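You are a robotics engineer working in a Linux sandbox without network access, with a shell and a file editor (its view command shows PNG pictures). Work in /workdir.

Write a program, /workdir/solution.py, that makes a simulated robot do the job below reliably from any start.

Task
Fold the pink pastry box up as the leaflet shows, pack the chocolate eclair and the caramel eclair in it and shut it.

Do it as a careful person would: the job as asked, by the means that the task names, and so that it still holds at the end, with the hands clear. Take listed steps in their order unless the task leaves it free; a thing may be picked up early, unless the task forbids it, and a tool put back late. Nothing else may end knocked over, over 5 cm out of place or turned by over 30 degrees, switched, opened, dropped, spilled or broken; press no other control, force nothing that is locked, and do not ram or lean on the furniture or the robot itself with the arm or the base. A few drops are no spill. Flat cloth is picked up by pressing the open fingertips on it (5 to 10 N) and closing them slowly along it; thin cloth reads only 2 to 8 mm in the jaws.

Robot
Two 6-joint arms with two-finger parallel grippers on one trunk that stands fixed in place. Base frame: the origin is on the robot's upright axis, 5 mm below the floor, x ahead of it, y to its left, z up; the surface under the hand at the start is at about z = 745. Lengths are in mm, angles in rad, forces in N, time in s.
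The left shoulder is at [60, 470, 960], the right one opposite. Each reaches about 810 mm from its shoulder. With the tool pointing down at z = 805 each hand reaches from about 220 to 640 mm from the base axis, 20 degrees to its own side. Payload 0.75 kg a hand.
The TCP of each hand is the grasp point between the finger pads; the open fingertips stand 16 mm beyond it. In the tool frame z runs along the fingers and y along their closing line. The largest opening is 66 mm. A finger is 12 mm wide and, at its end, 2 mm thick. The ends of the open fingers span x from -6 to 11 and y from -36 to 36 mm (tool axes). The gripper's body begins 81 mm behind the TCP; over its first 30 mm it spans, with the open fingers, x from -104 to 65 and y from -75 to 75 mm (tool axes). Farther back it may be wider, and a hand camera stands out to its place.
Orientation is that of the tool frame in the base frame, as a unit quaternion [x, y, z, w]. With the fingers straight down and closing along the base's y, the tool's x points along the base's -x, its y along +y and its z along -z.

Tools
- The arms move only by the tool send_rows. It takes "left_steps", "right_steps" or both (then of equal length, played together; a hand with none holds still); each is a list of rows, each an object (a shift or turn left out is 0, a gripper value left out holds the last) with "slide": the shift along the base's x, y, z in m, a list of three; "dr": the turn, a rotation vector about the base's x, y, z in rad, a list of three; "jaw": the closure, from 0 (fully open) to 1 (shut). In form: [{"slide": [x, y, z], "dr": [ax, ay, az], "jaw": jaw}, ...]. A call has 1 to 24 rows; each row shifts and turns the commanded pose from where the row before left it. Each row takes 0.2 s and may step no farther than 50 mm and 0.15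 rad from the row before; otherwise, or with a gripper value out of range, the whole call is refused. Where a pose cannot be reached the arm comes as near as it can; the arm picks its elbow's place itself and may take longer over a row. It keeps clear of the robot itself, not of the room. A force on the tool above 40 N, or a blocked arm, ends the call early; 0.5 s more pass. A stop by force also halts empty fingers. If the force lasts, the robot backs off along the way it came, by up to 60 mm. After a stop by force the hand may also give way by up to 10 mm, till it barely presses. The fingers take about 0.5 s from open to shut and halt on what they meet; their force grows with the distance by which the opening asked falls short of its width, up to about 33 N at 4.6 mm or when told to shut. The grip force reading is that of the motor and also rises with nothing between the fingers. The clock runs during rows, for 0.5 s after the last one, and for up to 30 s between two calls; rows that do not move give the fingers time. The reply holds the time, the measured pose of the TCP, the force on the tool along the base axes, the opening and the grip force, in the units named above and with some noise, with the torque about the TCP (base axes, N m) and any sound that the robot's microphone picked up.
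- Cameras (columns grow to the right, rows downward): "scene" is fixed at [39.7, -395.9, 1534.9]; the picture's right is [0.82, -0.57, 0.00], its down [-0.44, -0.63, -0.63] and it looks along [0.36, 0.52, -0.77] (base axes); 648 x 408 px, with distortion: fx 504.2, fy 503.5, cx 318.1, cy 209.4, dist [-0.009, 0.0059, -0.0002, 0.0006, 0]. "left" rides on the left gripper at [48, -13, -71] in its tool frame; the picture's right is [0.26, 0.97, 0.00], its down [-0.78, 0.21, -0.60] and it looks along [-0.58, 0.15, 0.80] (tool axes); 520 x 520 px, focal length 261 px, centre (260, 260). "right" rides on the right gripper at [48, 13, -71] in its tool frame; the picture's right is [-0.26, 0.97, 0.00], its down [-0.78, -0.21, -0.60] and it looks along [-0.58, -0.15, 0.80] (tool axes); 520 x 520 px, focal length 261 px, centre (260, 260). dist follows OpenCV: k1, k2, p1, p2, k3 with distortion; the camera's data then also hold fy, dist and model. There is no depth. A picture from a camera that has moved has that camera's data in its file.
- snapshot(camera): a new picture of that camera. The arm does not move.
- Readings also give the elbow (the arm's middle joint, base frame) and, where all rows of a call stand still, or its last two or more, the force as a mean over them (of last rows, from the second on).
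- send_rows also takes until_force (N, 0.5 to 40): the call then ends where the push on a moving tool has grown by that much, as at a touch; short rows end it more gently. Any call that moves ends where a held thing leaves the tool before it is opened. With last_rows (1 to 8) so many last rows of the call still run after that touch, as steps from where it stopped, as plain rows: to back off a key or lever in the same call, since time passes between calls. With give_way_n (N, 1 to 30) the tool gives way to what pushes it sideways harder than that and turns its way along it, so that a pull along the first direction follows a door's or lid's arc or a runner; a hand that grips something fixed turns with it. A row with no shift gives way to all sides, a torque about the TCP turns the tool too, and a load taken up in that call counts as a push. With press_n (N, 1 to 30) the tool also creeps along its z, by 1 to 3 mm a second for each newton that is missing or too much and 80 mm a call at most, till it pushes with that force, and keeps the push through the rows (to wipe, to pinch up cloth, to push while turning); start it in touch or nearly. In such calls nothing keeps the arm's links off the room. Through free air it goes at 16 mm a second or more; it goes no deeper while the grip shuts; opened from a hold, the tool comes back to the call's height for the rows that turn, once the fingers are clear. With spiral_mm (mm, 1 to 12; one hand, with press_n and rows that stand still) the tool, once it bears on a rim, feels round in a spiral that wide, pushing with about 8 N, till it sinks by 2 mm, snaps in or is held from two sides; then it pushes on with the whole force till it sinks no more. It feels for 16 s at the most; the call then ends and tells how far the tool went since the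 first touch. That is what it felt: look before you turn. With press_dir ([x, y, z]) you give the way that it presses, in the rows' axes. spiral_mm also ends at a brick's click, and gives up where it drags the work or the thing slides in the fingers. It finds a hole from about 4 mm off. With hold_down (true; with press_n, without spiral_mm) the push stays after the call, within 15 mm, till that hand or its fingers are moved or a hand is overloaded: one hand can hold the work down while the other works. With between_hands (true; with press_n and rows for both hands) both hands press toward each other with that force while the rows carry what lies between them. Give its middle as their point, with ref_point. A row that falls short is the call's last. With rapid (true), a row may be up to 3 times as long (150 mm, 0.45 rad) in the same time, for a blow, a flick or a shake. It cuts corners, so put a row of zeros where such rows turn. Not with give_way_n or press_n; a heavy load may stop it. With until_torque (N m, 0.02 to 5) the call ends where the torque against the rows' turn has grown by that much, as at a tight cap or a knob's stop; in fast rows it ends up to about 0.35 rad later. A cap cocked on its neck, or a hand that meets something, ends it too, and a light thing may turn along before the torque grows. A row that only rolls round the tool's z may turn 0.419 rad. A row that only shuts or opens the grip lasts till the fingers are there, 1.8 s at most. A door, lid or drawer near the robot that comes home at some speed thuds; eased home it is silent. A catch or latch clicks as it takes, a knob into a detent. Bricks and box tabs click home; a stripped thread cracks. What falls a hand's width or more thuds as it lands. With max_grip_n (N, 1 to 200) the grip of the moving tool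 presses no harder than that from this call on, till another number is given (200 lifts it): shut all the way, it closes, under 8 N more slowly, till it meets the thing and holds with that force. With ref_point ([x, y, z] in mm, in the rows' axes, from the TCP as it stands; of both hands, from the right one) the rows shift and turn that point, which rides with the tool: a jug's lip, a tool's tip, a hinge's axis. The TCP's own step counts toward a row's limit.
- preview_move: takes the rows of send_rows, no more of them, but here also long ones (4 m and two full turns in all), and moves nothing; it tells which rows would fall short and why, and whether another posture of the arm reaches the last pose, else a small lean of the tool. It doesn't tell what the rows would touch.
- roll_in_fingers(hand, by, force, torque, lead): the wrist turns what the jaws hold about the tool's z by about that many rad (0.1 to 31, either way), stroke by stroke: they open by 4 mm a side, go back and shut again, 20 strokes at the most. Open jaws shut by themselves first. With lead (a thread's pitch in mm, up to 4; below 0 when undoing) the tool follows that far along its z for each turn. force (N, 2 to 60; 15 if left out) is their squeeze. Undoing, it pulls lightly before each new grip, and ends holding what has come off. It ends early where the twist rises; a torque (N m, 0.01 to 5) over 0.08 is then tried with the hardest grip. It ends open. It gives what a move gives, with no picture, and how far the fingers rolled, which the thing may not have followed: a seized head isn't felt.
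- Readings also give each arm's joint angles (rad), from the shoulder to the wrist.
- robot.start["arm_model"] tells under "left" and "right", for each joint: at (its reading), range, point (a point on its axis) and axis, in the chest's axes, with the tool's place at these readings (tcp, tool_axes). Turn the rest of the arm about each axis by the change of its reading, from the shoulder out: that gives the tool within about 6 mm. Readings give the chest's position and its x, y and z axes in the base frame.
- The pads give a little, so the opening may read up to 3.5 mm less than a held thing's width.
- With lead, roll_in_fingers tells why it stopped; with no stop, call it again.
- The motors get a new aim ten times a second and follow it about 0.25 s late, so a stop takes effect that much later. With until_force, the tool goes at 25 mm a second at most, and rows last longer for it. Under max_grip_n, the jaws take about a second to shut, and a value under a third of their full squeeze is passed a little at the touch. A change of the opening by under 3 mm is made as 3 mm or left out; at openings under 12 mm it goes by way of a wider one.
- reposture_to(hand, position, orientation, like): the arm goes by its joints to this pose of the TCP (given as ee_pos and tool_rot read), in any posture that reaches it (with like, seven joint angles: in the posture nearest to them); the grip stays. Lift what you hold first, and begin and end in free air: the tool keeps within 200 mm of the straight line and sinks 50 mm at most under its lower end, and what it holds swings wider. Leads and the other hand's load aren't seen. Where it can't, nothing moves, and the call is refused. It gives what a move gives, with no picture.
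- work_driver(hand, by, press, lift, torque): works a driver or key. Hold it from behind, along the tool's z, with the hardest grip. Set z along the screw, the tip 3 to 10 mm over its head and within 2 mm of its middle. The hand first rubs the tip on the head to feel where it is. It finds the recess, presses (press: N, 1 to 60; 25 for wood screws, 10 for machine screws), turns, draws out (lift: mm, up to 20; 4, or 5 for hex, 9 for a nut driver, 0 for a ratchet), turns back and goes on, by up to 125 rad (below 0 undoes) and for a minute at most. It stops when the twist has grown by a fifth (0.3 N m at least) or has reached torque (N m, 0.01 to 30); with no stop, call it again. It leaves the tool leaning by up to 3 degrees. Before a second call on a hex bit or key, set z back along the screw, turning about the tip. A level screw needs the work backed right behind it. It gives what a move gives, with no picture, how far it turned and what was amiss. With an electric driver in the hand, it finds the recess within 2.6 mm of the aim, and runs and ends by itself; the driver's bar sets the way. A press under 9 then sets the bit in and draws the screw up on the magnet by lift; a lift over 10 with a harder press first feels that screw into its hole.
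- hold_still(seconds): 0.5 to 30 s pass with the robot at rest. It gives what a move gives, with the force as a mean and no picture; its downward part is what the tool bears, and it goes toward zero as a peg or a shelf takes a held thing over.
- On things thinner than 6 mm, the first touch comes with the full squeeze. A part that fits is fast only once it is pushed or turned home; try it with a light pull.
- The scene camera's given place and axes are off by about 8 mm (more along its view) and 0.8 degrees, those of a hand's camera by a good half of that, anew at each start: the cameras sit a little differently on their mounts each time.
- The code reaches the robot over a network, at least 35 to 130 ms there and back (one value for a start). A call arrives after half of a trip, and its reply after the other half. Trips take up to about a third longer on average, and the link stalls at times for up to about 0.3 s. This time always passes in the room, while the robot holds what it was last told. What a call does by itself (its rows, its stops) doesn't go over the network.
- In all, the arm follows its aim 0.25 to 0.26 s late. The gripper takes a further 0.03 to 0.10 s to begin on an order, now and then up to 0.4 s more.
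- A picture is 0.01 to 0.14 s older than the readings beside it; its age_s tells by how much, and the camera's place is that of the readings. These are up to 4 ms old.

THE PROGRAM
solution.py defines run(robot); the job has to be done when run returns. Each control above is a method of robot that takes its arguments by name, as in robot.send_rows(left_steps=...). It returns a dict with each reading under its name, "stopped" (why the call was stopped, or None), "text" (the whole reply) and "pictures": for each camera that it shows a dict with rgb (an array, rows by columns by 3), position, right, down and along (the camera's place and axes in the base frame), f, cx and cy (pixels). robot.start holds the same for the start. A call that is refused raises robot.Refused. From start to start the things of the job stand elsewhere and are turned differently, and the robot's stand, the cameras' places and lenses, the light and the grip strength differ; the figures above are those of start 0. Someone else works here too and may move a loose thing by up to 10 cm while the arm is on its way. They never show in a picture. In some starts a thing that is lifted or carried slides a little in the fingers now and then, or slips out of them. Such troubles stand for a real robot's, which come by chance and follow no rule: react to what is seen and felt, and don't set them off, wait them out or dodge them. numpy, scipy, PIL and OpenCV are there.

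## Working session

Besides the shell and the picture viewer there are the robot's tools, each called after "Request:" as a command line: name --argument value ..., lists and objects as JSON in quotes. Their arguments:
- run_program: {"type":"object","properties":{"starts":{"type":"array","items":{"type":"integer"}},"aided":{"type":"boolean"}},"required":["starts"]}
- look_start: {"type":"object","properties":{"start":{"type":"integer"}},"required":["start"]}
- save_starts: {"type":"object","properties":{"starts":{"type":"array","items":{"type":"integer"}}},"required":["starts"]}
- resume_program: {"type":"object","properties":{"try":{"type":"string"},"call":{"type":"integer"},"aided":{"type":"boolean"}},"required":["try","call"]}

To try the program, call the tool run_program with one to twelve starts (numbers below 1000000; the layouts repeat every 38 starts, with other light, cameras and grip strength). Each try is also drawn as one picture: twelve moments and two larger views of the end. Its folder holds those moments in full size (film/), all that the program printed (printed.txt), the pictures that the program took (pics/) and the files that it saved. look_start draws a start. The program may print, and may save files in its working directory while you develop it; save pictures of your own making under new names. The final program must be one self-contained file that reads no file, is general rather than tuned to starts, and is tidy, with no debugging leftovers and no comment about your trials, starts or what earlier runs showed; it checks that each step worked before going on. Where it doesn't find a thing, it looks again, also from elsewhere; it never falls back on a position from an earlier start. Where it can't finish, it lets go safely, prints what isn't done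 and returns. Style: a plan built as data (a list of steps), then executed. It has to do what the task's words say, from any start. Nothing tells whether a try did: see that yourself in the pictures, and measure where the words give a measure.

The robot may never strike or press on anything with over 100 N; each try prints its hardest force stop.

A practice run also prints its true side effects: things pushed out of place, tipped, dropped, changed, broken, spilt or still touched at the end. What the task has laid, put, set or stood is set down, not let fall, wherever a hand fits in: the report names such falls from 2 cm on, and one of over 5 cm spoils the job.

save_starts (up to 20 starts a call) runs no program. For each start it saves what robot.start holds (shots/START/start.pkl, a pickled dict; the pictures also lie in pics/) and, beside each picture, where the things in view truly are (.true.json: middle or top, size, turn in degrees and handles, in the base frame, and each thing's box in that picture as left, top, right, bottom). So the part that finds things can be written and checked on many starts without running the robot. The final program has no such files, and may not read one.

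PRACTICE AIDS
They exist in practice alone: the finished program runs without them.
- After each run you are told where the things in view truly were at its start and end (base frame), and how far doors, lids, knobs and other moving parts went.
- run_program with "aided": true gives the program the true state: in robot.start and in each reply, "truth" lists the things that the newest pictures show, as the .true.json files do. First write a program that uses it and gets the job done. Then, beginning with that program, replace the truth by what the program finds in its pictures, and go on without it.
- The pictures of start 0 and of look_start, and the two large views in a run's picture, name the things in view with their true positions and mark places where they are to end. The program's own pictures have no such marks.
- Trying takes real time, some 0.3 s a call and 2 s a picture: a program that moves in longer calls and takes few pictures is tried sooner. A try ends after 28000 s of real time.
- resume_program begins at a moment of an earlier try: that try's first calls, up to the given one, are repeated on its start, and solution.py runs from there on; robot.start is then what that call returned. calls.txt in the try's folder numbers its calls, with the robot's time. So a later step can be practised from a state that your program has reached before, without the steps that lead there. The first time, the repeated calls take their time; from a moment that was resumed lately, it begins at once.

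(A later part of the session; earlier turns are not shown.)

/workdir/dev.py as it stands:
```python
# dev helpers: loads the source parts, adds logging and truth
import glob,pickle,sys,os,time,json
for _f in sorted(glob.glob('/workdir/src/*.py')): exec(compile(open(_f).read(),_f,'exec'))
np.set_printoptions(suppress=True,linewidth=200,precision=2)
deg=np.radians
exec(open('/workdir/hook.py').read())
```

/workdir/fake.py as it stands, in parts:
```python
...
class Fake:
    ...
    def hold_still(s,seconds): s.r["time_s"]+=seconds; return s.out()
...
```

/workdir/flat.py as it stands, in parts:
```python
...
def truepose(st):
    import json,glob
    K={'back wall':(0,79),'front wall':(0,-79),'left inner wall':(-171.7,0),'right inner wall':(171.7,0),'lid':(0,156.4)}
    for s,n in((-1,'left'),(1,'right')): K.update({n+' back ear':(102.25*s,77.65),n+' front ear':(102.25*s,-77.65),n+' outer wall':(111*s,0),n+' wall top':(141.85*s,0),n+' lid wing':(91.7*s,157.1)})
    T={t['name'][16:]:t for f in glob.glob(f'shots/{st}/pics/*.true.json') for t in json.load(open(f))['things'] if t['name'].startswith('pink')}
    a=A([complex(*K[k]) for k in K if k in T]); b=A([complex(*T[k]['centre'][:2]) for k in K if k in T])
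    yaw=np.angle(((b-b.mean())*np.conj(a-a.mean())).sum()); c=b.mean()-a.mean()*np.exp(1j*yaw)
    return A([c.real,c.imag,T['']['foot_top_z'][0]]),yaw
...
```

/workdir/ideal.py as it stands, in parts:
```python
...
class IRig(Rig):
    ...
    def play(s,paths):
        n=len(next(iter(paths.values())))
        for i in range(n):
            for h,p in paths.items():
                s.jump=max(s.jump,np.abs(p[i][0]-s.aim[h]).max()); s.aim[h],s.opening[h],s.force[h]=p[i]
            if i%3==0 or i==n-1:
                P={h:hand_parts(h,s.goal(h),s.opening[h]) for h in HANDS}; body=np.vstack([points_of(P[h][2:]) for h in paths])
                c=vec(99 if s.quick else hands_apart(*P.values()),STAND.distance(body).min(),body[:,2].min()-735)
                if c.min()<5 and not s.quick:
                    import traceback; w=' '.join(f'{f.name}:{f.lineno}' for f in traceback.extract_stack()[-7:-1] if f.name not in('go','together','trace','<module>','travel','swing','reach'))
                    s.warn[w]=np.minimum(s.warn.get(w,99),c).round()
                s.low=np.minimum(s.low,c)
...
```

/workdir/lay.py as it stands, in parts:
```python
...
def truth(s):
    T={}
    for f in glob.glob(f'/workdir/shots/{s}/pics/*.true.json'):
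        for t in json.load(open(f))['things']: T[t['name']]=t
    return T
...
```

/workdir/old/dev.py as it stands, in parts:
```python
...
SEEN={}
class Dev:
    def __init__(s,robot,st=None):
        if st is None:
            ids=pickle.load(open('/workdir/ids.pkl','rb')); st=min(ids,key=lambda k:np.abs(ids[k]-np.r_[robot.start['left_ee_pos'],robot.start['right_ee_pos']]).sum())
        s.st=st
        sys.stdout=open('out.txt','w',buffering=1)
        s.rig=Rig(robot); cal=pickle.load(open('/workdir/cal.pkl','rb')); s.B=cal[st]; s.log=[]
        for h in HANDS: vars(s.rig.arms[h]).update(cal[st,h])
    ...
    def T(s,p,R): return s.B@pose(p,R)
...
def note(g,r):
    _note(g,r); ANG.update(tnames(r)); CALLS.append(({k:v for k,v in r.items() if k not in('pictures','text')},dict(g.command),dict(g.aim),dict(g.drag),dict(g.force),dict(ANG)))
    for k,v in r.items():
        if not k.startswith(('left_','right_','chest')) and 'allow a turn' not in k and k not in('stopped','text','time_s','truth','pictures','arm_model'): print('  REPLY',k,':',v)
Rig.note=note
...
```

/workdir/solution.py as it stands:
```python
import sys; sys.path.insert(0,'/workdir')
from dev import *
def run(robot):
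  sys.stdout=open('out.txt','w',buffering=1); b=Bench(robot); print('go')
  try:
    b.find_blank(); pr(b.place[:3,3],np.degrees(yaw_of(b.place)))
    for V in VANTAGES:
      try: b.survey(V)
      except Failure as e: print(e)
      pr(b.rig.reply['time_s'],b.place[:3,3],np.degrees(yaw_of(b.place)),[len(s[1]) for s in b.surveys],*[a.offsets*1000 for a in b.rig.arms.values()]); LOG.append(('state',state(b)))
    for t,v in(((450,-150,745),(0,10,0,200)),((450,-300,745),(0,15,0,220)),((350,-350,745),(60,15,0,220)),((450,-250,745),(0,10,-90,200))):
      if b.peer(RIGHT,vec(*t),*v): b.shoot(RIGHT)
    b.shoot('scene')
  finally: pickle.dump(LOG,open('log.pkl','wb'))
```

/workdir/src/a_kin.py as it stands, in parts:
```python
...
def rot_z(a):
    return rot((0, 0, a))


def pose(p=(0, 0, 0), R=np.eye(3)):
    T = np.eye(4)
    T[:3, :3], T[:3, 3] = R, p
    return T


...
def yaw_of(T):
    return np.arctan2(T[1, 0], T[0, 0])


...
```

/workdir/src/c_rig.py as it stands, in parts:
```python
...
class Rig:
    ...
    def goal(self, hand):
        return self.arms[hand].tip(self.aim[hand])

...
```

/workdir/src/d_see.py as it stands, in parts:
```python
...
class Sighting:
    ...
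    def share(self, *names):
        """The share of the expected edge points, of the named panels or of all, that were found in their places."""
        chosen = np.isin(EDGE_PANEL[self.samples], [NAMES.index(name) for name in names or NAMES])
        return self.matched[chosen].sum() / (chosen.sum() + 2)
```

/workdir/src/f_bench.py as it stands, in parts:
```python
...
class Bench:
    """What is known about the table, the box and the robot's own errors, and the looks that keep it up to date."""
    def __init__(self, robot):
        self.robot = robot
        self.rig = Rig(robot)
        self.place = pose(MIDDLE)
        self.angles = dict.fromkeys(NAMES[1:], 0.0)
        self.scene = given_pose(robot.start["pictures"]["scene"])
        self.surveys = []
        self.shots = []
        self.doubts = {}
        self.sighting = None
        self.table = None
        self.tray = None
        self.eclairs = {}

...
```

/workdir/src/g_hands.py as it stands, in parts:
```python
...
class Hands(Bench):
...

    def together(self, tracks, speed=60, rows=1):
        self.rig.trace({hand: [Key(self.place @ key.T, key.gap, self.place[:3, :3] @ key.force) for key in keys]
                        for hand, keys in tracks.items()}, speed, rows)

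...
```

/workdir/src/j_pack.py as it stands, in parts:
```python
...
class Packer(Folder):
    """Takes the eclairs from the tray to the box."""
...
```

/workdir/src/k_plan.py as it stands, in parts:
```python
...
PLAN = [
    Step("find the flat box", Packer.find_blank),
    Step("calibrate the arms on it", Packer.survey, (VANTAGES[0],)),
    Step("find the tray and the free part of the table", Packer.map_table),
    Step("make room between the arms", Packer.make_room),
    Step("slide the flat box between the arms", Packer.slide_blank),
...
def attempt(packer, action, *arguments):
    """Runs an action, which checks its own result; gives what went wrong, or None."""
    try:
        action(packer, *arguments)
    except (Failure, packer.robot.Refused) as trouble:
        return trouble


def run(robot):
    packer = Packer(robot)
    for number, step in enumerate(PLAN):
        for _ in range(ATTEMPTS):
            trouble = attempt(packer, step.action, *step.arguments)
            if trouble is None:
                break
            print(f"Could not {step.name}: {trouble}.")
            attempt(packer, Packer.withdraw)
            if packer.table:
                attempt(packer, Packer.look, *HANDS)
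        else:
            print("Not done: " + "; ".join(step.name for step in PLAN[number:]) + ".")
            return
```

```bash
cd /workdir && head -20 runs/056_start36/calls.txt; tail -3 runs/056_start36/calls.txt; cat runs/056_start36/out.txt; cat runs/056_start36/printed.txt | head; python3 - <<'E'
from lay import *
for k,t in truth(36).items(): print(t)
E
```

```text
1 0.8 s reposture_to
2 3.9 s send_rows
3 4.7 s reposture_to
4 8.1 s send_rows
5 8.2 s snapshot
6 8.9 s snapshot
7 9.6 s snapshot
8 13.7 s send_rows
9 13.8 s snapshot
10 17.7 s send_rows
11 17.7 s snapshot
12 21.4 s send_rows
13 21.5 s snapshot
14 27.0 s send_rows
15 29.2 s send_rows
16 29.2 s snapshot
17 31.9 s send_rows
18 31.9 s snapshot
19 34.4 s send_rows
20 34.5 s snapshot
78 140.3 s send_rows
79 140.3 s snapshot
80 140.4 s snapshot
go
[368.09 -4.85 745 ] -95.92381466066742
66.9 [355.21 10.27 732.75] -97.40570189735779 [11] [12.68 -4.31 -2.91 -59.74 14.79 7.16] [-5.91 -15.09 -2.86 42.69 -4.38 25.37]
128.4 [354.36 10 733.12] -97.51848960865938 [11, 14] [14.72 -2.89 -3.07 -60.29 14.8 9.02] [-4.81 -16.76 2.39 46.72 -5.45 26.82]
{'name': 'pink pastry box', 'centre': [356.0, 6.0, 735.0], 'size': [166.0, 103.0, 3.0], 'yaw': -98.0, 'tilt': 0, 'foot_top_z': [733.0, 736.0], 'box': [144, 0, 332, 181]}
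{'name': 'chocolate eclair', 'centre': [464.0, -342.0, 750.0], 'size': [101.0, 35.0, 25.0], 'yaw': 168.0, 'tilt': 0, 'foot_top_z': [737.0, 763.0]}
{'name': 'pink pastry box inside', 'top': [360.0, 6.0, 736.0], 'size': [122.0, 76.0], 'yaw': -98.0}
{'name': 'caramel eclair', 'centre': [477.0, -267.0, 750.0], 'size': [101.0, 36.0, 25.0], 'yaw': 172.0, 'tilt': 0, 'foot_top_z': [737.0, 762.0]}
{'name': 'pink pastry box front wall', 'centre': [278.0, 16.0, 735.0], 'moves': 'turns', 'axis': [0.13, 0.99, 0.0], 'pivot': [305.0, 13.0, 735.0], 'now': 0.0, 'shut_open': [90.0, 0.0], 'box': [169, 0, 364, 86]}
{'name': 'pink pastry box back wall', 'centre': [435.0, -4.0, 735.0], 'moves': 'turns', 'axis': [-0.13, -0.99, 0.0], 'pivot': [407.0, -1.0, 735.0], 'now': -0.0, 'shut_open': [90.0, 0.0], 'box': [140, 126, 284, 217]}
{'name': 'pink pastry box left outer wall', 'centre': [371.0, 116.0, 735.0], 'moves': 'turns', 'axis': [0.99, -0.13, 0.0], 'pivot': [367.0, 89.0, 735.0], 'now': -0.0, 'shut_open': [90.0, 0.0], 'box': [287, 88, 377, 197]}
{'name': 'pink pastry box left front ear', 'centre': [293.0, 118.0, 735.0], 'handles': [[299.0, 134.0, 735.0]], 'moves': 'turns', 'axis': [0.99, -0.13, 0.0], 'pivot': [288.0, 96.0, 735.0], 'now': -0.0, 'shut_open': [90.0, 0.0], 'box': [331, 20, 392, 102]}
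{'name': 'pink pastry box left back ear', 'centre': [447.0, 97.0, 735.0], 'handles': [[445.0, 115.0, 735.0]], 'moves': 'turns', 'axis': [0.99, -0.13, 0.0], 'pivot': [446.0, 75.0, 735.0], 'now': 0.0, 'shut_open': [90.0, 0.0], 'box': [267, 182, 315, 220]}
{'name': 'pink pastry box right outer wall', 'centre': [341.0, -104.0, 735.0], 'moves': 'turns', 'axis': [-0.99, 0.13, 0.0], 'pivot': [345.0, -77.0, 735.0], 'now': -0.0, 'shut_open': [90.0, 0.0], 'box': [85, 0, 160, 124]}
{'name': 'pink pastry box left wall top', 'centre': [375.0, 147.0, 735.0], 'moves': 'turns', 'axis': [0.99, -0.13, 0.0], 'pivot': [375.0, 143.0, 735.0], 'now': -0.0, 'shut_open': [90.0, 0.0], 'box': [326, 115, 379, 195]}
{'name': 'pink pastry box right front ear', 'centre': [266.0, -85.0, 735.0], 'handles': [[267.0, -103.0, 735.0]], 'moves': 'turns', 'axis': [-0.99, 0.13, 0.0], 'pivot': [267.0, -63.0, 735.0], 'now': -0.0, 'shut_open': [90.0, 0.0]}
{'name': 'pink pastry box right back ear', 'centre': [420.0, -106.0, 735.0], 'handles': [[413.0, -122.0, 735.0]], 'moves': 'turns', 'axis': [-0.99, 0.13, 0.0], 'pivot': [425.0, -84.0, 735.0], 'now': 0.0, 'shut_open': [90.0, 0.0], 'box': [97, 111, 147, 172]}
{'name': 'pink pastry box right wall top', 'centre': [337.0, -135.0, 735.0], 'moves': 'turns', 'axis': [-0.99, 0.13, 0.0], 'pivot': [338.0, -131.0, 735.0], 'now': -0.0, 'shut_open': [90.0, 0.0], 'box': [76, 0, 86, 98]}
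{'name': 'pink pastry box left inner wall', 'centre': [379.0, 176.0, 735.0], 'handles': [[382.0, 196.0, 735.0]], 'moves': 'turns', 'axis': [0.99, -0.13, 0.0], 'pivot': [375.0, 150.0, 735.0], 'now': -0.0, 'shut_open': [90.0, 0.0], 'box': [330, 117, 415, 207]}
{'name': 'pink pastry box lid', 'centre': [511.0, -15.0, 735.0], 'moves': 'turns', 'axis': [-0.13, -0.99, 0.0], 'pivot': [462.0, -8.0, 735.0], 'now': -0.0, 'shut_open': [90.0, 0.0], 'box': [147, 176, 261, 268]}
```

```bash
cd /workdir && cat old/prims.py
```

```text
import sys; sys.path.insert(0,'/workdir')
from dev import *
Z=vec(0,0,1)
def pry(d,h,c,o,L,N,top,G=66,Ft=2.5,xd=(0,-1,0),side=0,tilt=12,again=False):
    "c: point on crease, o: outward direction"
    o=vec(*o,0); c=vec(*c,0); R=tool(np.degrees(np.arctan2(-o[1],-o[0])),tilt,xd); f=lambda r,z:fin(c+o*r+Z*z,R,o,G); side=np.zeros(3)+side
    if not again: d.swing(h,f(L+8,20),R,G)
    d.go(h,f(L+7,7),R)
    d.go(h,f(L+5,0),R,30,F=(0,0,-2)); z0=(inv(d.B)@d.rig.tip(h))[2,3]-f(0,0)[2]
    d.go(h,f(L,z0),R,10,F=-N*o-2*Z+side,tag=f'push z0={z0:.1f}')
    for A,v in((np.degrees(vec(2,4,6,8)/L),10),(np.arange(np.degrees(12/L),top+1,4),40)):
        if not len(A): break
        rad=[o*np.cos(a)+Z*np.sin(a) for a in deg(A)]; tan=[Z*np.cos(a)-o*np.sin(a) for a in deg(A)]
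        d.go(h,[f(0,z0)+L*r for r in rad],R,v,F=[-N*r+Ft*t*min(1,.3+a/20)+side for r,t,a in zip(rad,tan,A)],tag=f'a{A[-1]:.0f}')
    d.go(h,f(L+8,1+L*rad[-1][2]*.6),R,30,rows=3,tag='off')
def slide(d,h,x,y,yaw,at=(-40,0),P=12):
    R=tool(0,10,(-1,0,0)); d.swing(h,(*at,40),R,66); d.snap(h); d.hold(h,*at,R,P,gap=66)
    d.B=pose((x,y,d.B[2,3]),rot_z(deg(yaw))); d.go(h,(*at,4),R,50,F=(0,0,-P),tag='slid'); d.unhold(h,40); d.show('',h); d.rebox()
def ear(d,h,e,top=150,wait=15):
    s=-SIDE[h]; n=f'{h} {e} ear'; xy=(s*114,-84 if e=='front' else 84)
    R=tool(90+90*s,42,(s,.5,-1)) if e=='front' else tool(90+68*s,48,(0,1,0))
    p,nn=snug(h,n,{**ANG,n:-3},xy,R,0,0); d.swing(h,p-6*nn-30*R[:,2],R,0); d.go(h,p-6*nn,R)
    sweep(d,h,n,[(0,xy,R,0),(top,xy,R,0)],1.5,speed=60,step=15,split=2)
    d.rig.wait(wait)
    sweep(d,h,n,[(top,xy,R,0),(60,xy,R,0)],0,speed=80,step=15,split=1); assume(d,**{n:82})
    rel(d,h,-35*R[:,2],tag='out')
def pinch(d,h,x,z=32,P=7):
    s=-SIDE[h]; R=tool(90+90*s,45,(-s,0,1)); p=vec(s*x,-51.5,z)
    d.swing(h,p+(0,0,45),R,24); d.go(h,p,R); d.go(h,p,R,gap=0,rows=5); d.go(h,p,R,F=(0,0,-P),rows=2,tag='pinched')
def letgo(d,h):
    rel(d,h,(0,0,0),rows=1); rel(d,h,(0,0,0),gap=24,rows=3); rel(d,h,(0,0,45),tag='let go')
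def nudge_back(d,h,to=97):
    s=-SIDE[h]; R=tool(90+90*s,60,(0,-1,0)); n=h+' wing'
    P=[apply(folded({**ANG,'back':a})[n],(s*105,168,-4)) for a in np.linspace(ANG['back']-8,to,6)]
    d.swing(h,P[0]-40*R[:,2],R,0); d.go(h,P[0],R); d.go(h,P[1:],R,tag='nudged'); d.go(h,P[3:5][::-1],R); assume(d,back=80); rel(d,h,-45*R[:,2],tag='out')
def side(d,h,y=-15):
    s=-SIDE[h]
    pry(d,h,(s*144,-24),(s,0),54.1,8,0,Ft=2.3)
    way=lambda *a,**k:sideway(d,h,y,*a,**k); y0=y; y=-24
    way([(1,205,7,25,66,0,0)]); way([(1,203,0,25,66,0,-2)],speed=30); z0=(inv(d.B)@d.rig.tip(h))[2,3]-here(d,h)[0][2]
    way([(1,197.5,z0,25,66,-7,-1)],f'push z0={z0:.1f}',10)
    way([(1,197,z0+8,25,66,-7,1.5)],'z8',12); way([(1,195,20,34,66,-6,2),(1,187,38,50,66,-3,2)],'z38',30); way([(1,165,45,55,58,-2,1.5)],'in',30); y=y0
    def arc(a,t,G,f=38):
        a,b=deg(a),deg(a+f); return 1,83.2+62*np.cos(a)+20*np.cos(b)+2*np.sin(b),1.5+62*np.sin(a)+20*np.sin(b)-2*np.cos(b),t,G,-2*np.sin(b),2*np.cos(b)
    way([arc(a,55,50) for a in(30,)],'o30'); way([arc(a,55,50) for a in(45,60)],'o60'); way([arc(a,55,50) for a in(75,90)],'o90')
    way([(1,56,77,50,40,-1,-3)],'p65'); way([(1,50,77,35,0,-1,-2.5)],rows=3); way([(-1,44,77,10,0,-1,-2.5)],'p72'); way([(-1,44,77,10,60,-1,-2.5)],'opened',rows=6)
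    for w in [(-1,40,60,10,60,0,-2.5),(-1,45,42,8,50,1,-2.5),(-1,56,27,4,35,1.5,-2),(-1,60,18,2,30,2,-1),(-1,63,15,2,24,2,-1)]: way([w],f'z{w[2]}')
    way([(-1,79,16,0,0,0,0)],'shut',rows=5); g=d.rig
    g.note(g.robot.send_rows(**{h+'_steps':[{'slide':[0,0,0],'dr':[0,0,0],'jaw':1}]*5},max_grip_n=9))
    rel(d,h,(0,0,-2),F=(0,0,-16),rows=4,tag='down16'); rel(d,h,(0,0,-3),F=(0,0,-18),rows=6,tag='down18'); rel(d,h,(0,0,2),rows=2)
    g.wait(4,{h:30},max_grip_n=200); d.show('open',h); rel(d,h,(0,-15,65),tag='up'); assume(d,**{h+' inner':90,h+' top':90,h+' outer':90})
    R=here(d,h)[1]; d.go(h,(s*78,-5,75),R,gap=0,rows=4); d.go(h,(s*78,-5,62),R,30); d.go(h,(s*78,-5,60),R,F=(0,0,-8),rows=2,tag='ridge8'); rel(d,h,(0,0,0),rows=2); rel(d,h,(0,-10,30),tag='up')
def sideway(d,h,y,W,tag=None,speed=50,rows=1):
    s=-SIDE[h]
    Rs=[rot((deg(np.interp(u,[90,150],[22,0])),0,0))@tool(90+90*s,t,(0,-1,0)) for f,u,z,t,G,*_ in W]; P=[fin((s*u,y,z),R,(f*s,0,0),G) for (f,u,z,t,G,*_),R in zip(W,Rs)]
    n=max(rows,len(d.rig.line(h,[d.T(p,R) for p,R in zip(P,Rs)],speed))); G=ramp([[d.rig.gap(h)]]+[[w[4]] for w in W],n)[:,0]
    d.go(h,P,Rs,speed,G,tag,[(s*w[5],0,w[6]) for w in W],rows=n)
def back(d,place):
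    g=d.rig; L,Rt='left','right'; n='left wing'
    d.swing(L,(-140,160,60),tool(0,12,(0,-1,0)),66)
    d.hold(Rt,45,155,tool(150,42,(1,-1,0))); d.rebox(); d.snap(L)
    pry(d,L,(-71.9,165),(-1,0),45.8,9,45,Ft=3); assume(d,left_wing=22)
    G=40; R0=tool(0,50,(0,-1,0)); sd=np.sign(R0[2,1]); f=lambda p,R:np.array(p)+R[:,1]*sd*G/2
    d.swing(L,f((-135,165,22),R0),R0,G,-1)
    d.unhold(Rt); d.hold(Rt,60,-22,tool(140,50,(1,-1,0))); d.rebox()
    d.go(L,[f((-125,165,7),R0),f((-92,165,5),R0)],R0,tag='under')
    grip=pose((-85,168,1.5),tool(0,90,(0,-1,0)))
    def on(W,**k):
        T=[folded({'back':a,n:w})[n]@grip for a,w in W]; d.go(L,[t[:3,3] for t in T],[t[:3,:3] for t in T],**k)
    on([(0,45)],gap=np.linspace(G,0,7)[1:],rows=6,tag='pinch')
    on([(a,np.interp(a,[0,110],[45,-12])) for a in np.arange(10,121,10)],tag='b120')
    d.unhold(Rt,10); R=tool(205,38,(0,-1,0)); d.go(Rt,[(150,-10,40),(190,10,80)],[here(d,Rt)[1],R],120)
    on([(130,-12),(140,-12)],F=(0,0,-2),tag='b142'); assume(d,back=135,lid=10); d.rebox()
    at=lambda a,off:apply(folded({'back':a})['back'],(20,98,-off))
    d.go(Rt,[(120,30,110),at(135,25)],R,120); d.go(Rt,at(136,3),R,tag='over')
    Bm=d.B[:3,:3]
    g.move({Rt:[d.T(at(a,3),R) for a in(143,149,155)],L:[d.B@folded({'back':a,'lid':l,n:w})[n]@grip for a,l,w in((143,-5,-12),(149,-25,-10),(155,-48,-4))]},40,forces={Rt:vec((0,-4,-8),(0,-4,-12),(0,-4,-13))@Bm.T,L:vec(0,0,0)})
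    g.wait(24); d.snap('scene',Rt); g.wait(1); d.show('held')
    g.move({Rt:[d.T(at(a,3),R) for a in(145,135)],L:[d.B@folded({'back':a,'lid':l})[n]@grip for a,l in((145,-30),(135,-24))]},40,forces={Rt:vec(0,-2,-3)@Bm.T,L:vec(0,0,0)})
    g.move({Rt:[d.T(at(a,4),tool(az,t,(0,-1,0))) for a,az,t in((120,210,45),(100,210,55))],L:[d.B@folded({'back':a,'lid':l})[n]@grip for a,l in((120,-24),(100,-24))]},60,forces={Rt:vec(0,0,0),L:vec(0,0,0)}); d.show('eased')
    rel(d,Rt,(150,30,20),speed=120,tag='out')
    d.B=pose((*place[:2],d.B[2,3]),rot_z(deg(place[2]))); T=folded({'back':90,'lid':-22,n:5})[n]@grip; d.go(L,T[:3,3],T[:3,:3],tag='carried')
    rel(d,L,(0,0,0),gap=40,rows=4,tag='open'); rel(d,L,(-55,0,0),tag='out'); assume(d,back=88,lid=-22,left_wing=10,left_back_ear=-20,right_back_ear=-20); d.snap('scene'); g.wait(1); d.rebox(); d.show('rest')
def front(d):
    g=d.rig; L,Rt='left','right'
    d.hold(Rt,30,-15,otool(170,41,-90),P=16); d.rebox()
    pry(d,L,(-80,-72),(-1,0),47.3,7,46,Ft=1.5,side=(0,1,0)); assume(d,left_front_ear=18); d.rebox()
    G=40; R0=tool(0,55,(0,-1,0)); sd=np.sign(R0[2,1]); f=lambda p,R,G=G:np.array(p)+R[:,1]*sd*G/2
    d.go(L,f((-140,-88,20),R0),R0,100,gap=G)
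    d.go(L,[f((-132,-88,6),R0),f((-92,-88,5),R0)],R0,tag='under')
    d.go(L,[f((-84,-88,7),R0),f((-66,-88,9),R0)],R0,30,F=(2,0,3),tag='in')
    A=np.arange(20,91,10); Rs=[tool(0,np.interp(a,[10,90],[55,45]),(0,-1,0))@rot_z(-deg(np.interp(a,[10,90],[0,90]))) for a in A]
    d.go(L,[f((-62,-51.5-r*np.cos(a)-1.5*np.sin(a),1.5+r*np.sin(a)-1.5*np.cos(a)),R) for a,R,r in zip(deg(A),Rs,np.interp(A,[20,90],[38,33]))],Rs,50,F=[(0,4*np.sin(a),4*np.cos(a)) for a in deg(A)],tag=f'f{A[-1]}')
    d.go(L,(-62,-51.5,34.5),Rs[-1],gap=np.linspace(G,0,7)[1:],rows=6,F=[(0,4,0),(0,4,0),(0,0,0)],tag='pinch')
    rel(d,L,(0,0,0),F=(0,0,-6),rows=3,tag='press'); assume(d,front=88)
    d.unhold(Rt,30); d.rebox()

def trace(d,tracks,speed=60,tag=None,rows=1):
    "tracks: hand -> [(pose in box frame, gap, force)]"
    g=d.rig; K={h:[(g.goal(h),getattr(g,'opening',{}).get(h,g.gap(h)),g.force[h])]+[(d.B@k[0],k[1],d.B[:3,:3]@vec(*(k[2] if len(k)>2 else (0,0,0)))) for k in ks] for h,ks in tracks.items()}
    turn=min(.12,.04+speed/1000)
    dur=np.max([[max(np.linalg.norm(difference(b[0],a[0])[:3])/.2/speed,np.linalg.norm(difference(b[0],a[0])[3:])/turn,abs(b[1]-a[1])/10,np.linalg.norm(b[2]-a[2])/5,1e-3) for a,b in zip(ks,ks[1:])] for ks in K.values()],0)
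    marks=np.r_[0,np.cumsum(dur)]; n=max(rows,int(np.ceil(marks[-1]))); at=np.interp(np.linspace(0,marks[-1],n+1)[1:],marks,range(len(marks)))
    paths,gaps,F={},{},{}
    for h,ks in K.items():
        q=g.aim[h]; paths[h]=[]
        for a in at:
            i=min(int(a),len(ks)-2); q,m=g.arms[h].follow(blend(ks[i][0],ks[i+1][0],a-i),q); paths[h].append(q)
            if np.linalg.norm(m[:3])>2 or np.linalg.norm(m[3:])>.3: raise Failure(f'{h} reach {q} {m}')
        gaps[h]=np.interp(at,range(len(ks)),[k[1] for k in ks]); F[h]=np.column_stack([np.interp(at,range(len(ks)),[k[2][j] for k in ks]) for j in range(3)])
    g.play(paths,gaps,F)
    if tag: d.show(tag,list(tracks))
LID=-10
def lidgrip(h,x,n=3,rear=0,lid=LID):
    s=-SIDE[h]; a=deg(68); return folded({'back':90,'lid':lid})['lid']@pose((s*x,163,(n+rear)/2),axes_from((-s*np.sin(a),-np.cos(a),0),(0,1,0)))
def to(d,h,T,gap,wrist=0): d.swing(h,T[:3,3],T[:3,:3],gap,wrist)
def holdlid(d,h):
    l=ANG['lid']; to(d,h,lidgrip(h,135,lid=l),36); trace(d,{h:[(lidgrip(h,50,lid=l),36),(lidgrip(h,50,lid=l),0),(lidgrip(h,50),0,(0,0,-2))]},tag='lid held'); assume(d,lid=LID)
def carry(d,h,x,y,yaw):
    T=inv(d.B)@d.rig.goal(h); trace(d,{h:[(T,0)]}); d.B=pose((x,y,d.B[2,3]),rot_z(deg(yaw))); trace(d,{h:[(T,0),(T,0,(0,0,-2))]},tag='carried'); d.rebox()
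def twist(d,h,name,xy,z,x,top,wrist=0,wait=15):
    grip=pose((*xy,1.5),axes_from((*z,0),(*x,0))); A0=dict(ANG); a0=A0.get(name,0)
    at=lambda a:folded({**A0,name:a})[name]@grip
    to(d,h,at(a0)@pose((0,0,-45)),30,wrist); trace(d,{h:[(at(a0),30),(at(a0),0)]},tag='grip')
    trace(d,{h:[(at(a),0) for a in np.linspace(10,top,12)]},80,name); d.rig.wait(wait); r=.56*top
    trace(d,{h:[(at(a),0) for a in np.linspace(top,r,6)]+[(at(r),20)]},80); assume(d,**{name:r}); trace(d,{h:[(at(r)@pose((0,0,-40)),20)]},tag='out')
def squeeze(d,h):
    u=33; l=ANG['lid']; rear=lambda x:np.interp(x,[45,60],[2,13]); key=lambda x,n,f=0:(lidgrip(h,x,n,-rear(x),l),n+rear(x),(SIDE[h]*f,0,0))
    arc=lambda w,f=3:key(73.5+u*np.cos(deg(w))+1.5*np.sin(deg(w)),1.5+u*np.sin(deg(w))-1.5*np.cos(deg(w)),f)
    to(d,h,lidgrip(h,115,38,-10,l),48); trace(d,{h:[key(95,36)]}); trace(d,{h:[arc(w) for w in(70,85,100,115)]},40,'w115')
    trace(d,{h:[arc(130),arc(145,2),arc(160,0),(lidgrip(h,41,lid=l),0)]},40,'shut'); d.rig.wait(10); assume(d,**{h+' wing':172})
def unsqueeze(d,h):
    u=35; l=ANG['lid']; key=lambda x,n:(lidgrip(h,x,n,-3,l),n+3)
    trace(d,{h:[key(43,15),key(50,30),key(65,42),key(105,45)]},50,'released'); assume(d,**{h+' wing':99})
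def straddle(h,lid,f,u,R,x=0):
    ang={**ANG,'lid':lid,'flap':f}; sd=-np.sign(R[1,1]); F=folded(ang)['lid']; card=apply(F,PANELS['lid'].points)
    p0=snug(h,'flap',ang,(x,206.1+u),R,0,sd)[0]
    for G in np.arange(66,5,-1.):
        p=p0-R[:,1]*sd*G/2; P=[x for x,s in zip(hand_parts(h,pose(p,R),G),(-1,1)) if s!=sd]
        if min(distance_to(P,card).min()-1.5,PANELS['lid'].solid.distance(apply(inv(F),points_of(P))).min())<0: break
    return pose(p,R),G
def flaps(d):
    g=d.rig; L,Rt='left','right'; a=deg(25)
    holdlid(d,Rt); carry(d,Rt,352,0,-90)
    twist(d,L,'left wing',(-105,174),(np.sin(a),-np.cos(a)),(-1,0),128,1); d.rebox(); squeeze(d,L)
    trace(d,{Rt:[(inv(d.B)@g.goal(Rt),30),(lidgrip(Rt,135),30)]},tag='R off'); d.rebox()
    twist(d,Rt,'right wing',(105,174),(-np.sin(a),-np.cos(a)),(1,0),128,1); d.rebox(); squeeze(d,Rt); unsqueeze(d,Rt); carry(d,L,378,0,-90)
    twist(d,Rt,'flap',(25,242),(-np.cos(1.1),-np.sin(1.1)),(0,-1),110,1); d.rebox()
def shut(d):
    g=d.rig; L,h='left','right'; s=-SIDE[h]; el=deg(38); lidF=lambda l:folded({'back':90,'lid':l})['lid']
    def grip(f,u,phi,G=66):
        "hand in the lid frame; front finger on the flap; phi = direction of the tool seen along the crease"
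        z=vec(-s*np.cos(el),-np.sin(el)*np.cos(deg(phi)),np.sin(el)*np.sin(deg(phi))); R=axes_from(z,(-s,0,0)); sd=np.sign(R[2,1])
        return pose(snug(h,'flap',{'flap':f},(5*s,206.1+u),R,G,sd)[0],R)
    G=45; l=ANG['lid']; end=grip(114,35,36,G); print('rear',apply(end,[(0,G/2,0),(0,-G/2,0)]),boxclear(h,end,G,{'flap':114,'right wing':97},('flap',)))
    to(d,h,lidF(l)@grip(35,42,5,54),54); trace(d,{h:[(lidF(l)@grip(f,36,p,54),54,(0,0,-F)) for f,p,F in((55,5,0),(70,10,2),(85,18,2.5),(100,28,2.5))]},40,'f100')
    held=inv(lidF(l))@inv(d.B)@g.goal(L); trace(d,{h:[(lidF(a)@grip(100,36,28,54),54,(0,0,-2)) for a in(-4,5)],L:[(lidF(a)@held,0) for a in(-4,5)]},40,'l5'); ANG['lid']=5
    unsqueeze(d,L); d.go(L,(-140,-20,135),tool(10,62,(0,0,1)),gap=66)
    for a in(15,30,45,55,62,70):
        trace(d,{h:[(lidF(b)@end,G,(0,0,-2.5)) for b in(a-6,a)]},50,f'l{a}')
        if a in(55,70): d.snap(L,'scene')
        if np.linalg.norm(difference(g.tip(h),g.goal(h))[:3])>10: return
    if ANG['lid']<55 and not hasattr(g.robot,'T'): return
    rel(d,h,(0,-3,50),tag='up'); assume(d,lid=70,flap=100)
    R=tool(180,35,(-1,0,1)); d.go(h,(0,-30,115),R,gap=0,rows=4)
    for z in(85,70,60): d.go(h,(0,-30,z),R,30,F=(0,0,-4),tag=f'z{z}')
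    rel(d,h,(0,0,0),F=(0,0,-12),rows=5,tag='press'); g.wait(15); rel(d,h,(0,0,0),rows=2); rel(d,h,(0,0,50),tag='up'); g.wait(20); d.show('later')
def grip_limit(d,h,n,gap): d.rig.note(d.rig.robot.send_rows(**{h+'_steps':[{'jaw':1-gap/66}]},max_grip_n=n))
def thing(d,n): return next((t for c in CALLS[::-1]+[(d.rig.reply,)] for t in c[0].get('truth') or [] if t['name']==n),dict(centre=[471,-304,750],yaw=80,tilt=0))
def pack(d,name,y,lean,up):
    h='right'; g=d.rig; e=thing(d,name); yaw=wrap(2*deg(e['yaw']+150))/2-deg(150); E=inv(d.B)@pose([*e['centre'][:2],d.B[2,3]+4+9],rot_z(yaw)@axes_from((0,0,-1),(1,0,0)))
    to(d,h,pose((0,0,60))@E,60); d.snap(h); trace(d,{h:[(E,56)]},tag='down'); grip_limit(d,h,4,0); g.wait(3); d.show('grip',h); print(g.reply[h+'_grip_force'])
    def mv(P,sp,tag): g.move({h:[d.B@T for T in P]},sp); d.show(tag,h)
    mv([pose((0,0,90))@E],80,'lifted'); d.snap(h)
    T=pose((0,y,3+9+up),rot((deg(lean),0,0))@axes_from((0,0,-1),(1,0,0))); W=[T@pose((0,0,-z)) for z in(75,20,0)]
    mv([pose((60,0,30))@W[0],W[0]],120,'over'); mv(W[1:2],50,'in'); mv(W[2:],25,'set'); w=g.gap(h)
    grip_limit(d,h,4,w+5); g.wait(3); d.show('open',h); mv(W[1::-1],50,'out'); grip_limit(d,h,200,66); d.snap(h); g.wait(1); d.rebox()
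    for n in('chocolate eclair','caramel eclair'): e=thing(d,n); print(n,apply(inv(d.B),e['centre']),e['yaw'],e['tilt'])
```

```bash
cd /workdir && cat > hook.py <<'E'
import traceback
def fmt(*a): return ' '.join(' '.join(map(str,a)).split()).replace('. ',' ').replace('.]',']').replace('[ ','[').replace(' ]',']')
def pr(*a): print(fmt(*a))
SH={n:{'front':'F','back':'B','lid':'lid','flap':'flap'}.get(n) or ''.join(w[0] for w in n.split()) for n in NAMES}
ANG={}; THINGS={}; SEEN={}; D=type('D',(),dict(log=None,b=None,calls=0,n=0,shots=[]))
def absorb(r):
    for t in r.get('truth') or []:
        THINGS[t['name']]=t
        if 'now' in t: ANG[t['name'][16:].replace(' wall top',' top').replace(' wall','').replace('lid wing','wing').replace('tuck ','')]=t['now']
def true_place(z):
    t=THINGS.get('pink pastry box'); return t and (pose([*t['centre'][:2],z],rot_z(deg(t['yaw']))),t['tilt'])
def log(*a):
    if D.log: print(fmt(*a),file=D.log)
def both(*a): pr(*a); log(*a)
def where(skip=('go','together','trace','swing','play','note','shift','run','attempt','dev_run','call','<lambda>','where','grip','wait','glance','wrapped')):
    return ' '.join(f'{f.name}:{f.lineno}' for f in traceback.extract_stack() if '/src/' in f.filename and f.name not in skip)
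def pack_shot(s): return s[0],{**s[1],'rgb':cv2.imencode('.png',np.ascontiguousarray(s[1]['rgb']),[cv2.IMWRITE_PNG_COMPRESSION,1])[1]},s[2]
def unpack_shot(s): return s[0],{**s[1],'rgb':cv2.imdecode(s[1]['rgb'],1)},s[2]
def state(b,light=False):
    v={k:x for k,x in vars(b).items() if k not in('robot','rig','sighting')+(('shots','table','surveys') if light else ())}
    if 'shots' in v: v['shots']=[pack_shot(s) for s in v['shots']] if not b.table else []
    g={k:x for k,x in vars(b.rig).items() if k not in('robot','arms')}; g['reply']={k:x for k,x in g['reply'].items() if k!='pictures'}
    return v,{h:dict(vars(a)) for h,a in b.rig.arms.items()},g,dict(ANG),dict(THINGS)
def restore(st,robot=None):
    b=Packer(type('R',(),{'start':pickle.load(open('/workdir/shots/0/start.pkl','rb'))})); vars(b).update(st[0]); b.robot=b.rig.robot=robot
    b.shots=[unpack_shot(s) if s[1]['rgb'].ndim<3 else s for s in b.shots]
    for h in HANDS: vars(b.rig.arms[h]).update(st[1][h])
    if len(st)>2: vars(b.rig).update(st[2]); ANG.update(st[3]); THINGS.update(st[4])
    return b
class Proxy:
    def __init__(s,r): s.r=r; s.start=r.start; s.Refused=r.Refused; absorb(r.start)
    def __getattr__(s,n):
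        def call(**k):
            r=getattr(s.r,n)(**k); D.calls+=1; absorb(r); return r
        return call
_note=Rig.note
def note(g,r):
    _note(g,r)
    if not D.log: return
    B=D.b.place; o=f"#{D.calls} t{r['time_s']:.0f} {where()} |"
    for h in HANDS:
        p=(inv(B)@g.tip(h))[:3,3]; e=p-(inv(B)@g.goal(h))[:3,3]; v=np.r_[g.tip(h)[:3,3],g.gap(h),g.force[h]]
        if np.abs(v-SEEN.get(h,0)).max()>1: SEEN[h]=v; o+=f" {h[0]}{p.round()} e{e.round(1)} F{(B[:3,:3].T@r[h+'_ft_force']).round(0)} g{g.gap(h):.1f}"
    t=true_place(B[2,3])
    if t:
        v=np.r_[t[0][:2,3],np.degrees(yaw_of(t[0])),t[1]]
        if np.abs(v-SEEN.get('box',0)).max()>1.5: SEEN['box']=v; o+=f" box{v.round()} d{(inv(B)@t[0])[:2,3].round()}"
    for k,v in ANG.items():
        if abs(v-SEEN.get(k,0))>2: SEEN[k]=v; o+=f' {SH[k]}={v:.0f}'
    log(o)
    for k,v in r.items():
        if v and not k.startswith(('left_','right_','chest')) and 'allow a turn' not in k and k not in('text','time_s','truth','pictures','arm_model'): both(f'  #{D.calls}',where(),k,':',v)
Rig.note=note
_shoot=Bench.shoot
def shoot(b,c):
    s=_shoot(b,c)
    if D.log: pickle.dump((pack_shot(s),state(b,True),where()),open(f'shot_{D.calls:04d}.pkl','wb')); D.shots.append(D.calls)
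    return s
Bench.shoot=shoot
_glance=Bench.glance
def glance(b,*a,**k):
    if not D.log: return _glance(b,*a,**k)
    D.shots=[]; before=b.place; t0=time.process_time(); ok=_glance(b,*a,**k); s=b.sighting; t=true_place(b.height)
    pickle.dump((D.shots,a,k),open(f'glance_{D.calls:04d}.pkl','wb'))
    o=f'  look#{D.calls} {where()} {time.process_time()-t0:.0f}s '
    pl=lambda T:f'{T[:2,3].round()}{np.degrees(yaw_of(T)):.0f}'
    if ok: o+=f"sh{s.share():.2f} n{s.matched.sum()} moved{pl(inv(before)@b.place)}"
    else: o+='BAD'
    if t: o+=' err'+pl(inv(t[0])@b.place)
    o+=''.join(f" {SH[n]}={v:.0f}/{ANG.get(n,np.nan):.0f}" for n,v in b.angles.items() if abs(v-ANG.get(n,v))>4)
    both(o); return ok
Bench.glance=glance
def dev_run(robot,until=99,skip=(),tries=1):
    sys.stdout=open('out.txt','w',buffering=1); D.log=open('log.txt','w',buffering=1); robot=Proxy(robot); first=0
    mark=lambda r:[r['time_s'],*r['left_ee_pos'],*r['right_ee_pos']]
    if robot.start['time_s']>0:
        c=[(np.abs(vec(*json.load(open(f))[1:])-mark(robot.start)).sum(),f) for f in sorted(glob.glob('/workdir/runs/*/step_*.json'))]; f=min(c)[1]
        first=int(f[-7:-5]); D.calls=json.load(open(f))[0]; b=restore(pickle.load(open(f[:-4]+'pkl','rb')),robot); pr('resumed',min(c))
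    else: b=Packer(robot)
    D.b=b
    for i,step in enumerate(PLAN):
        if i<first or i in skip: continue
        if i>first:
            r=robot.hold_still(seconds=.5); json.dump([D.calls,*mark(r)],open(f'step_{i:02d}.json','w')); pickle.dump(state(b),open(f'step_{i:02d}.pkl','wb'))
        both(f"== {i} {step.name} call {D.calls} t{b.rig.reply['time_s']:.0f} at {b.place[:2,3].round()}{np.degrees(yaw_of(b.place)):.0f}")
        if i>until: return b
        for k in range(tries):
            try: step.action(b,*step.arguments); break
            except Exception as e:
                both('FAIL',repr(e),[f'{f.name}:{f.lineno}' for f in traceback.extract_tb(e.__traceback__)][1:])
                if k==tries-1 or not isinstance(e,(Failure,robot.Refused)):
                    for c in('scene',*HANDS): b.shoot(c)
                    return
                both('  recovery',recover(b))
    both('DONE',f"t{b.rig.reply['time_s']:.0f}",*(f'{SH[k]}={v:.0f}' for k,v in ANG.items())); return b
E
python3 - <<'E'
import re
p='/workdir/src/k_plan.py'; s=open(p).read()
s=s.replace('''def run(robot):''','''def recover(packer):
    """Takes the hands off after a mishap and finds out how the box stands now."""
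    return [attempt(packer, Packer.withdraw), packer.table and attempt(packer, Packer.look, *HANDS)]


def run(robot):''').replace('''            attempt(packer, Packer.withdraw)
            if packer.table:
                attempt(packer, Packer.look, *HANDS)
''','''            recover(packer)
''')
open(p,'w').write(s)
E
cat > stub.sh <<'E'
#!/bin/sh
# usage: stub.sh "until=5, tries=2"
printf 'import sys; sys.path.insert(0,"/workdir")\nimport dev\ndef run(robot): dev.dev_run(robot,%s)\n' "$1" > /workdir/solution.py
E
chmod +x stub.sh; ./stub.sh "until=8"; python3 -c "import dev"
```

```text
(no output)
```

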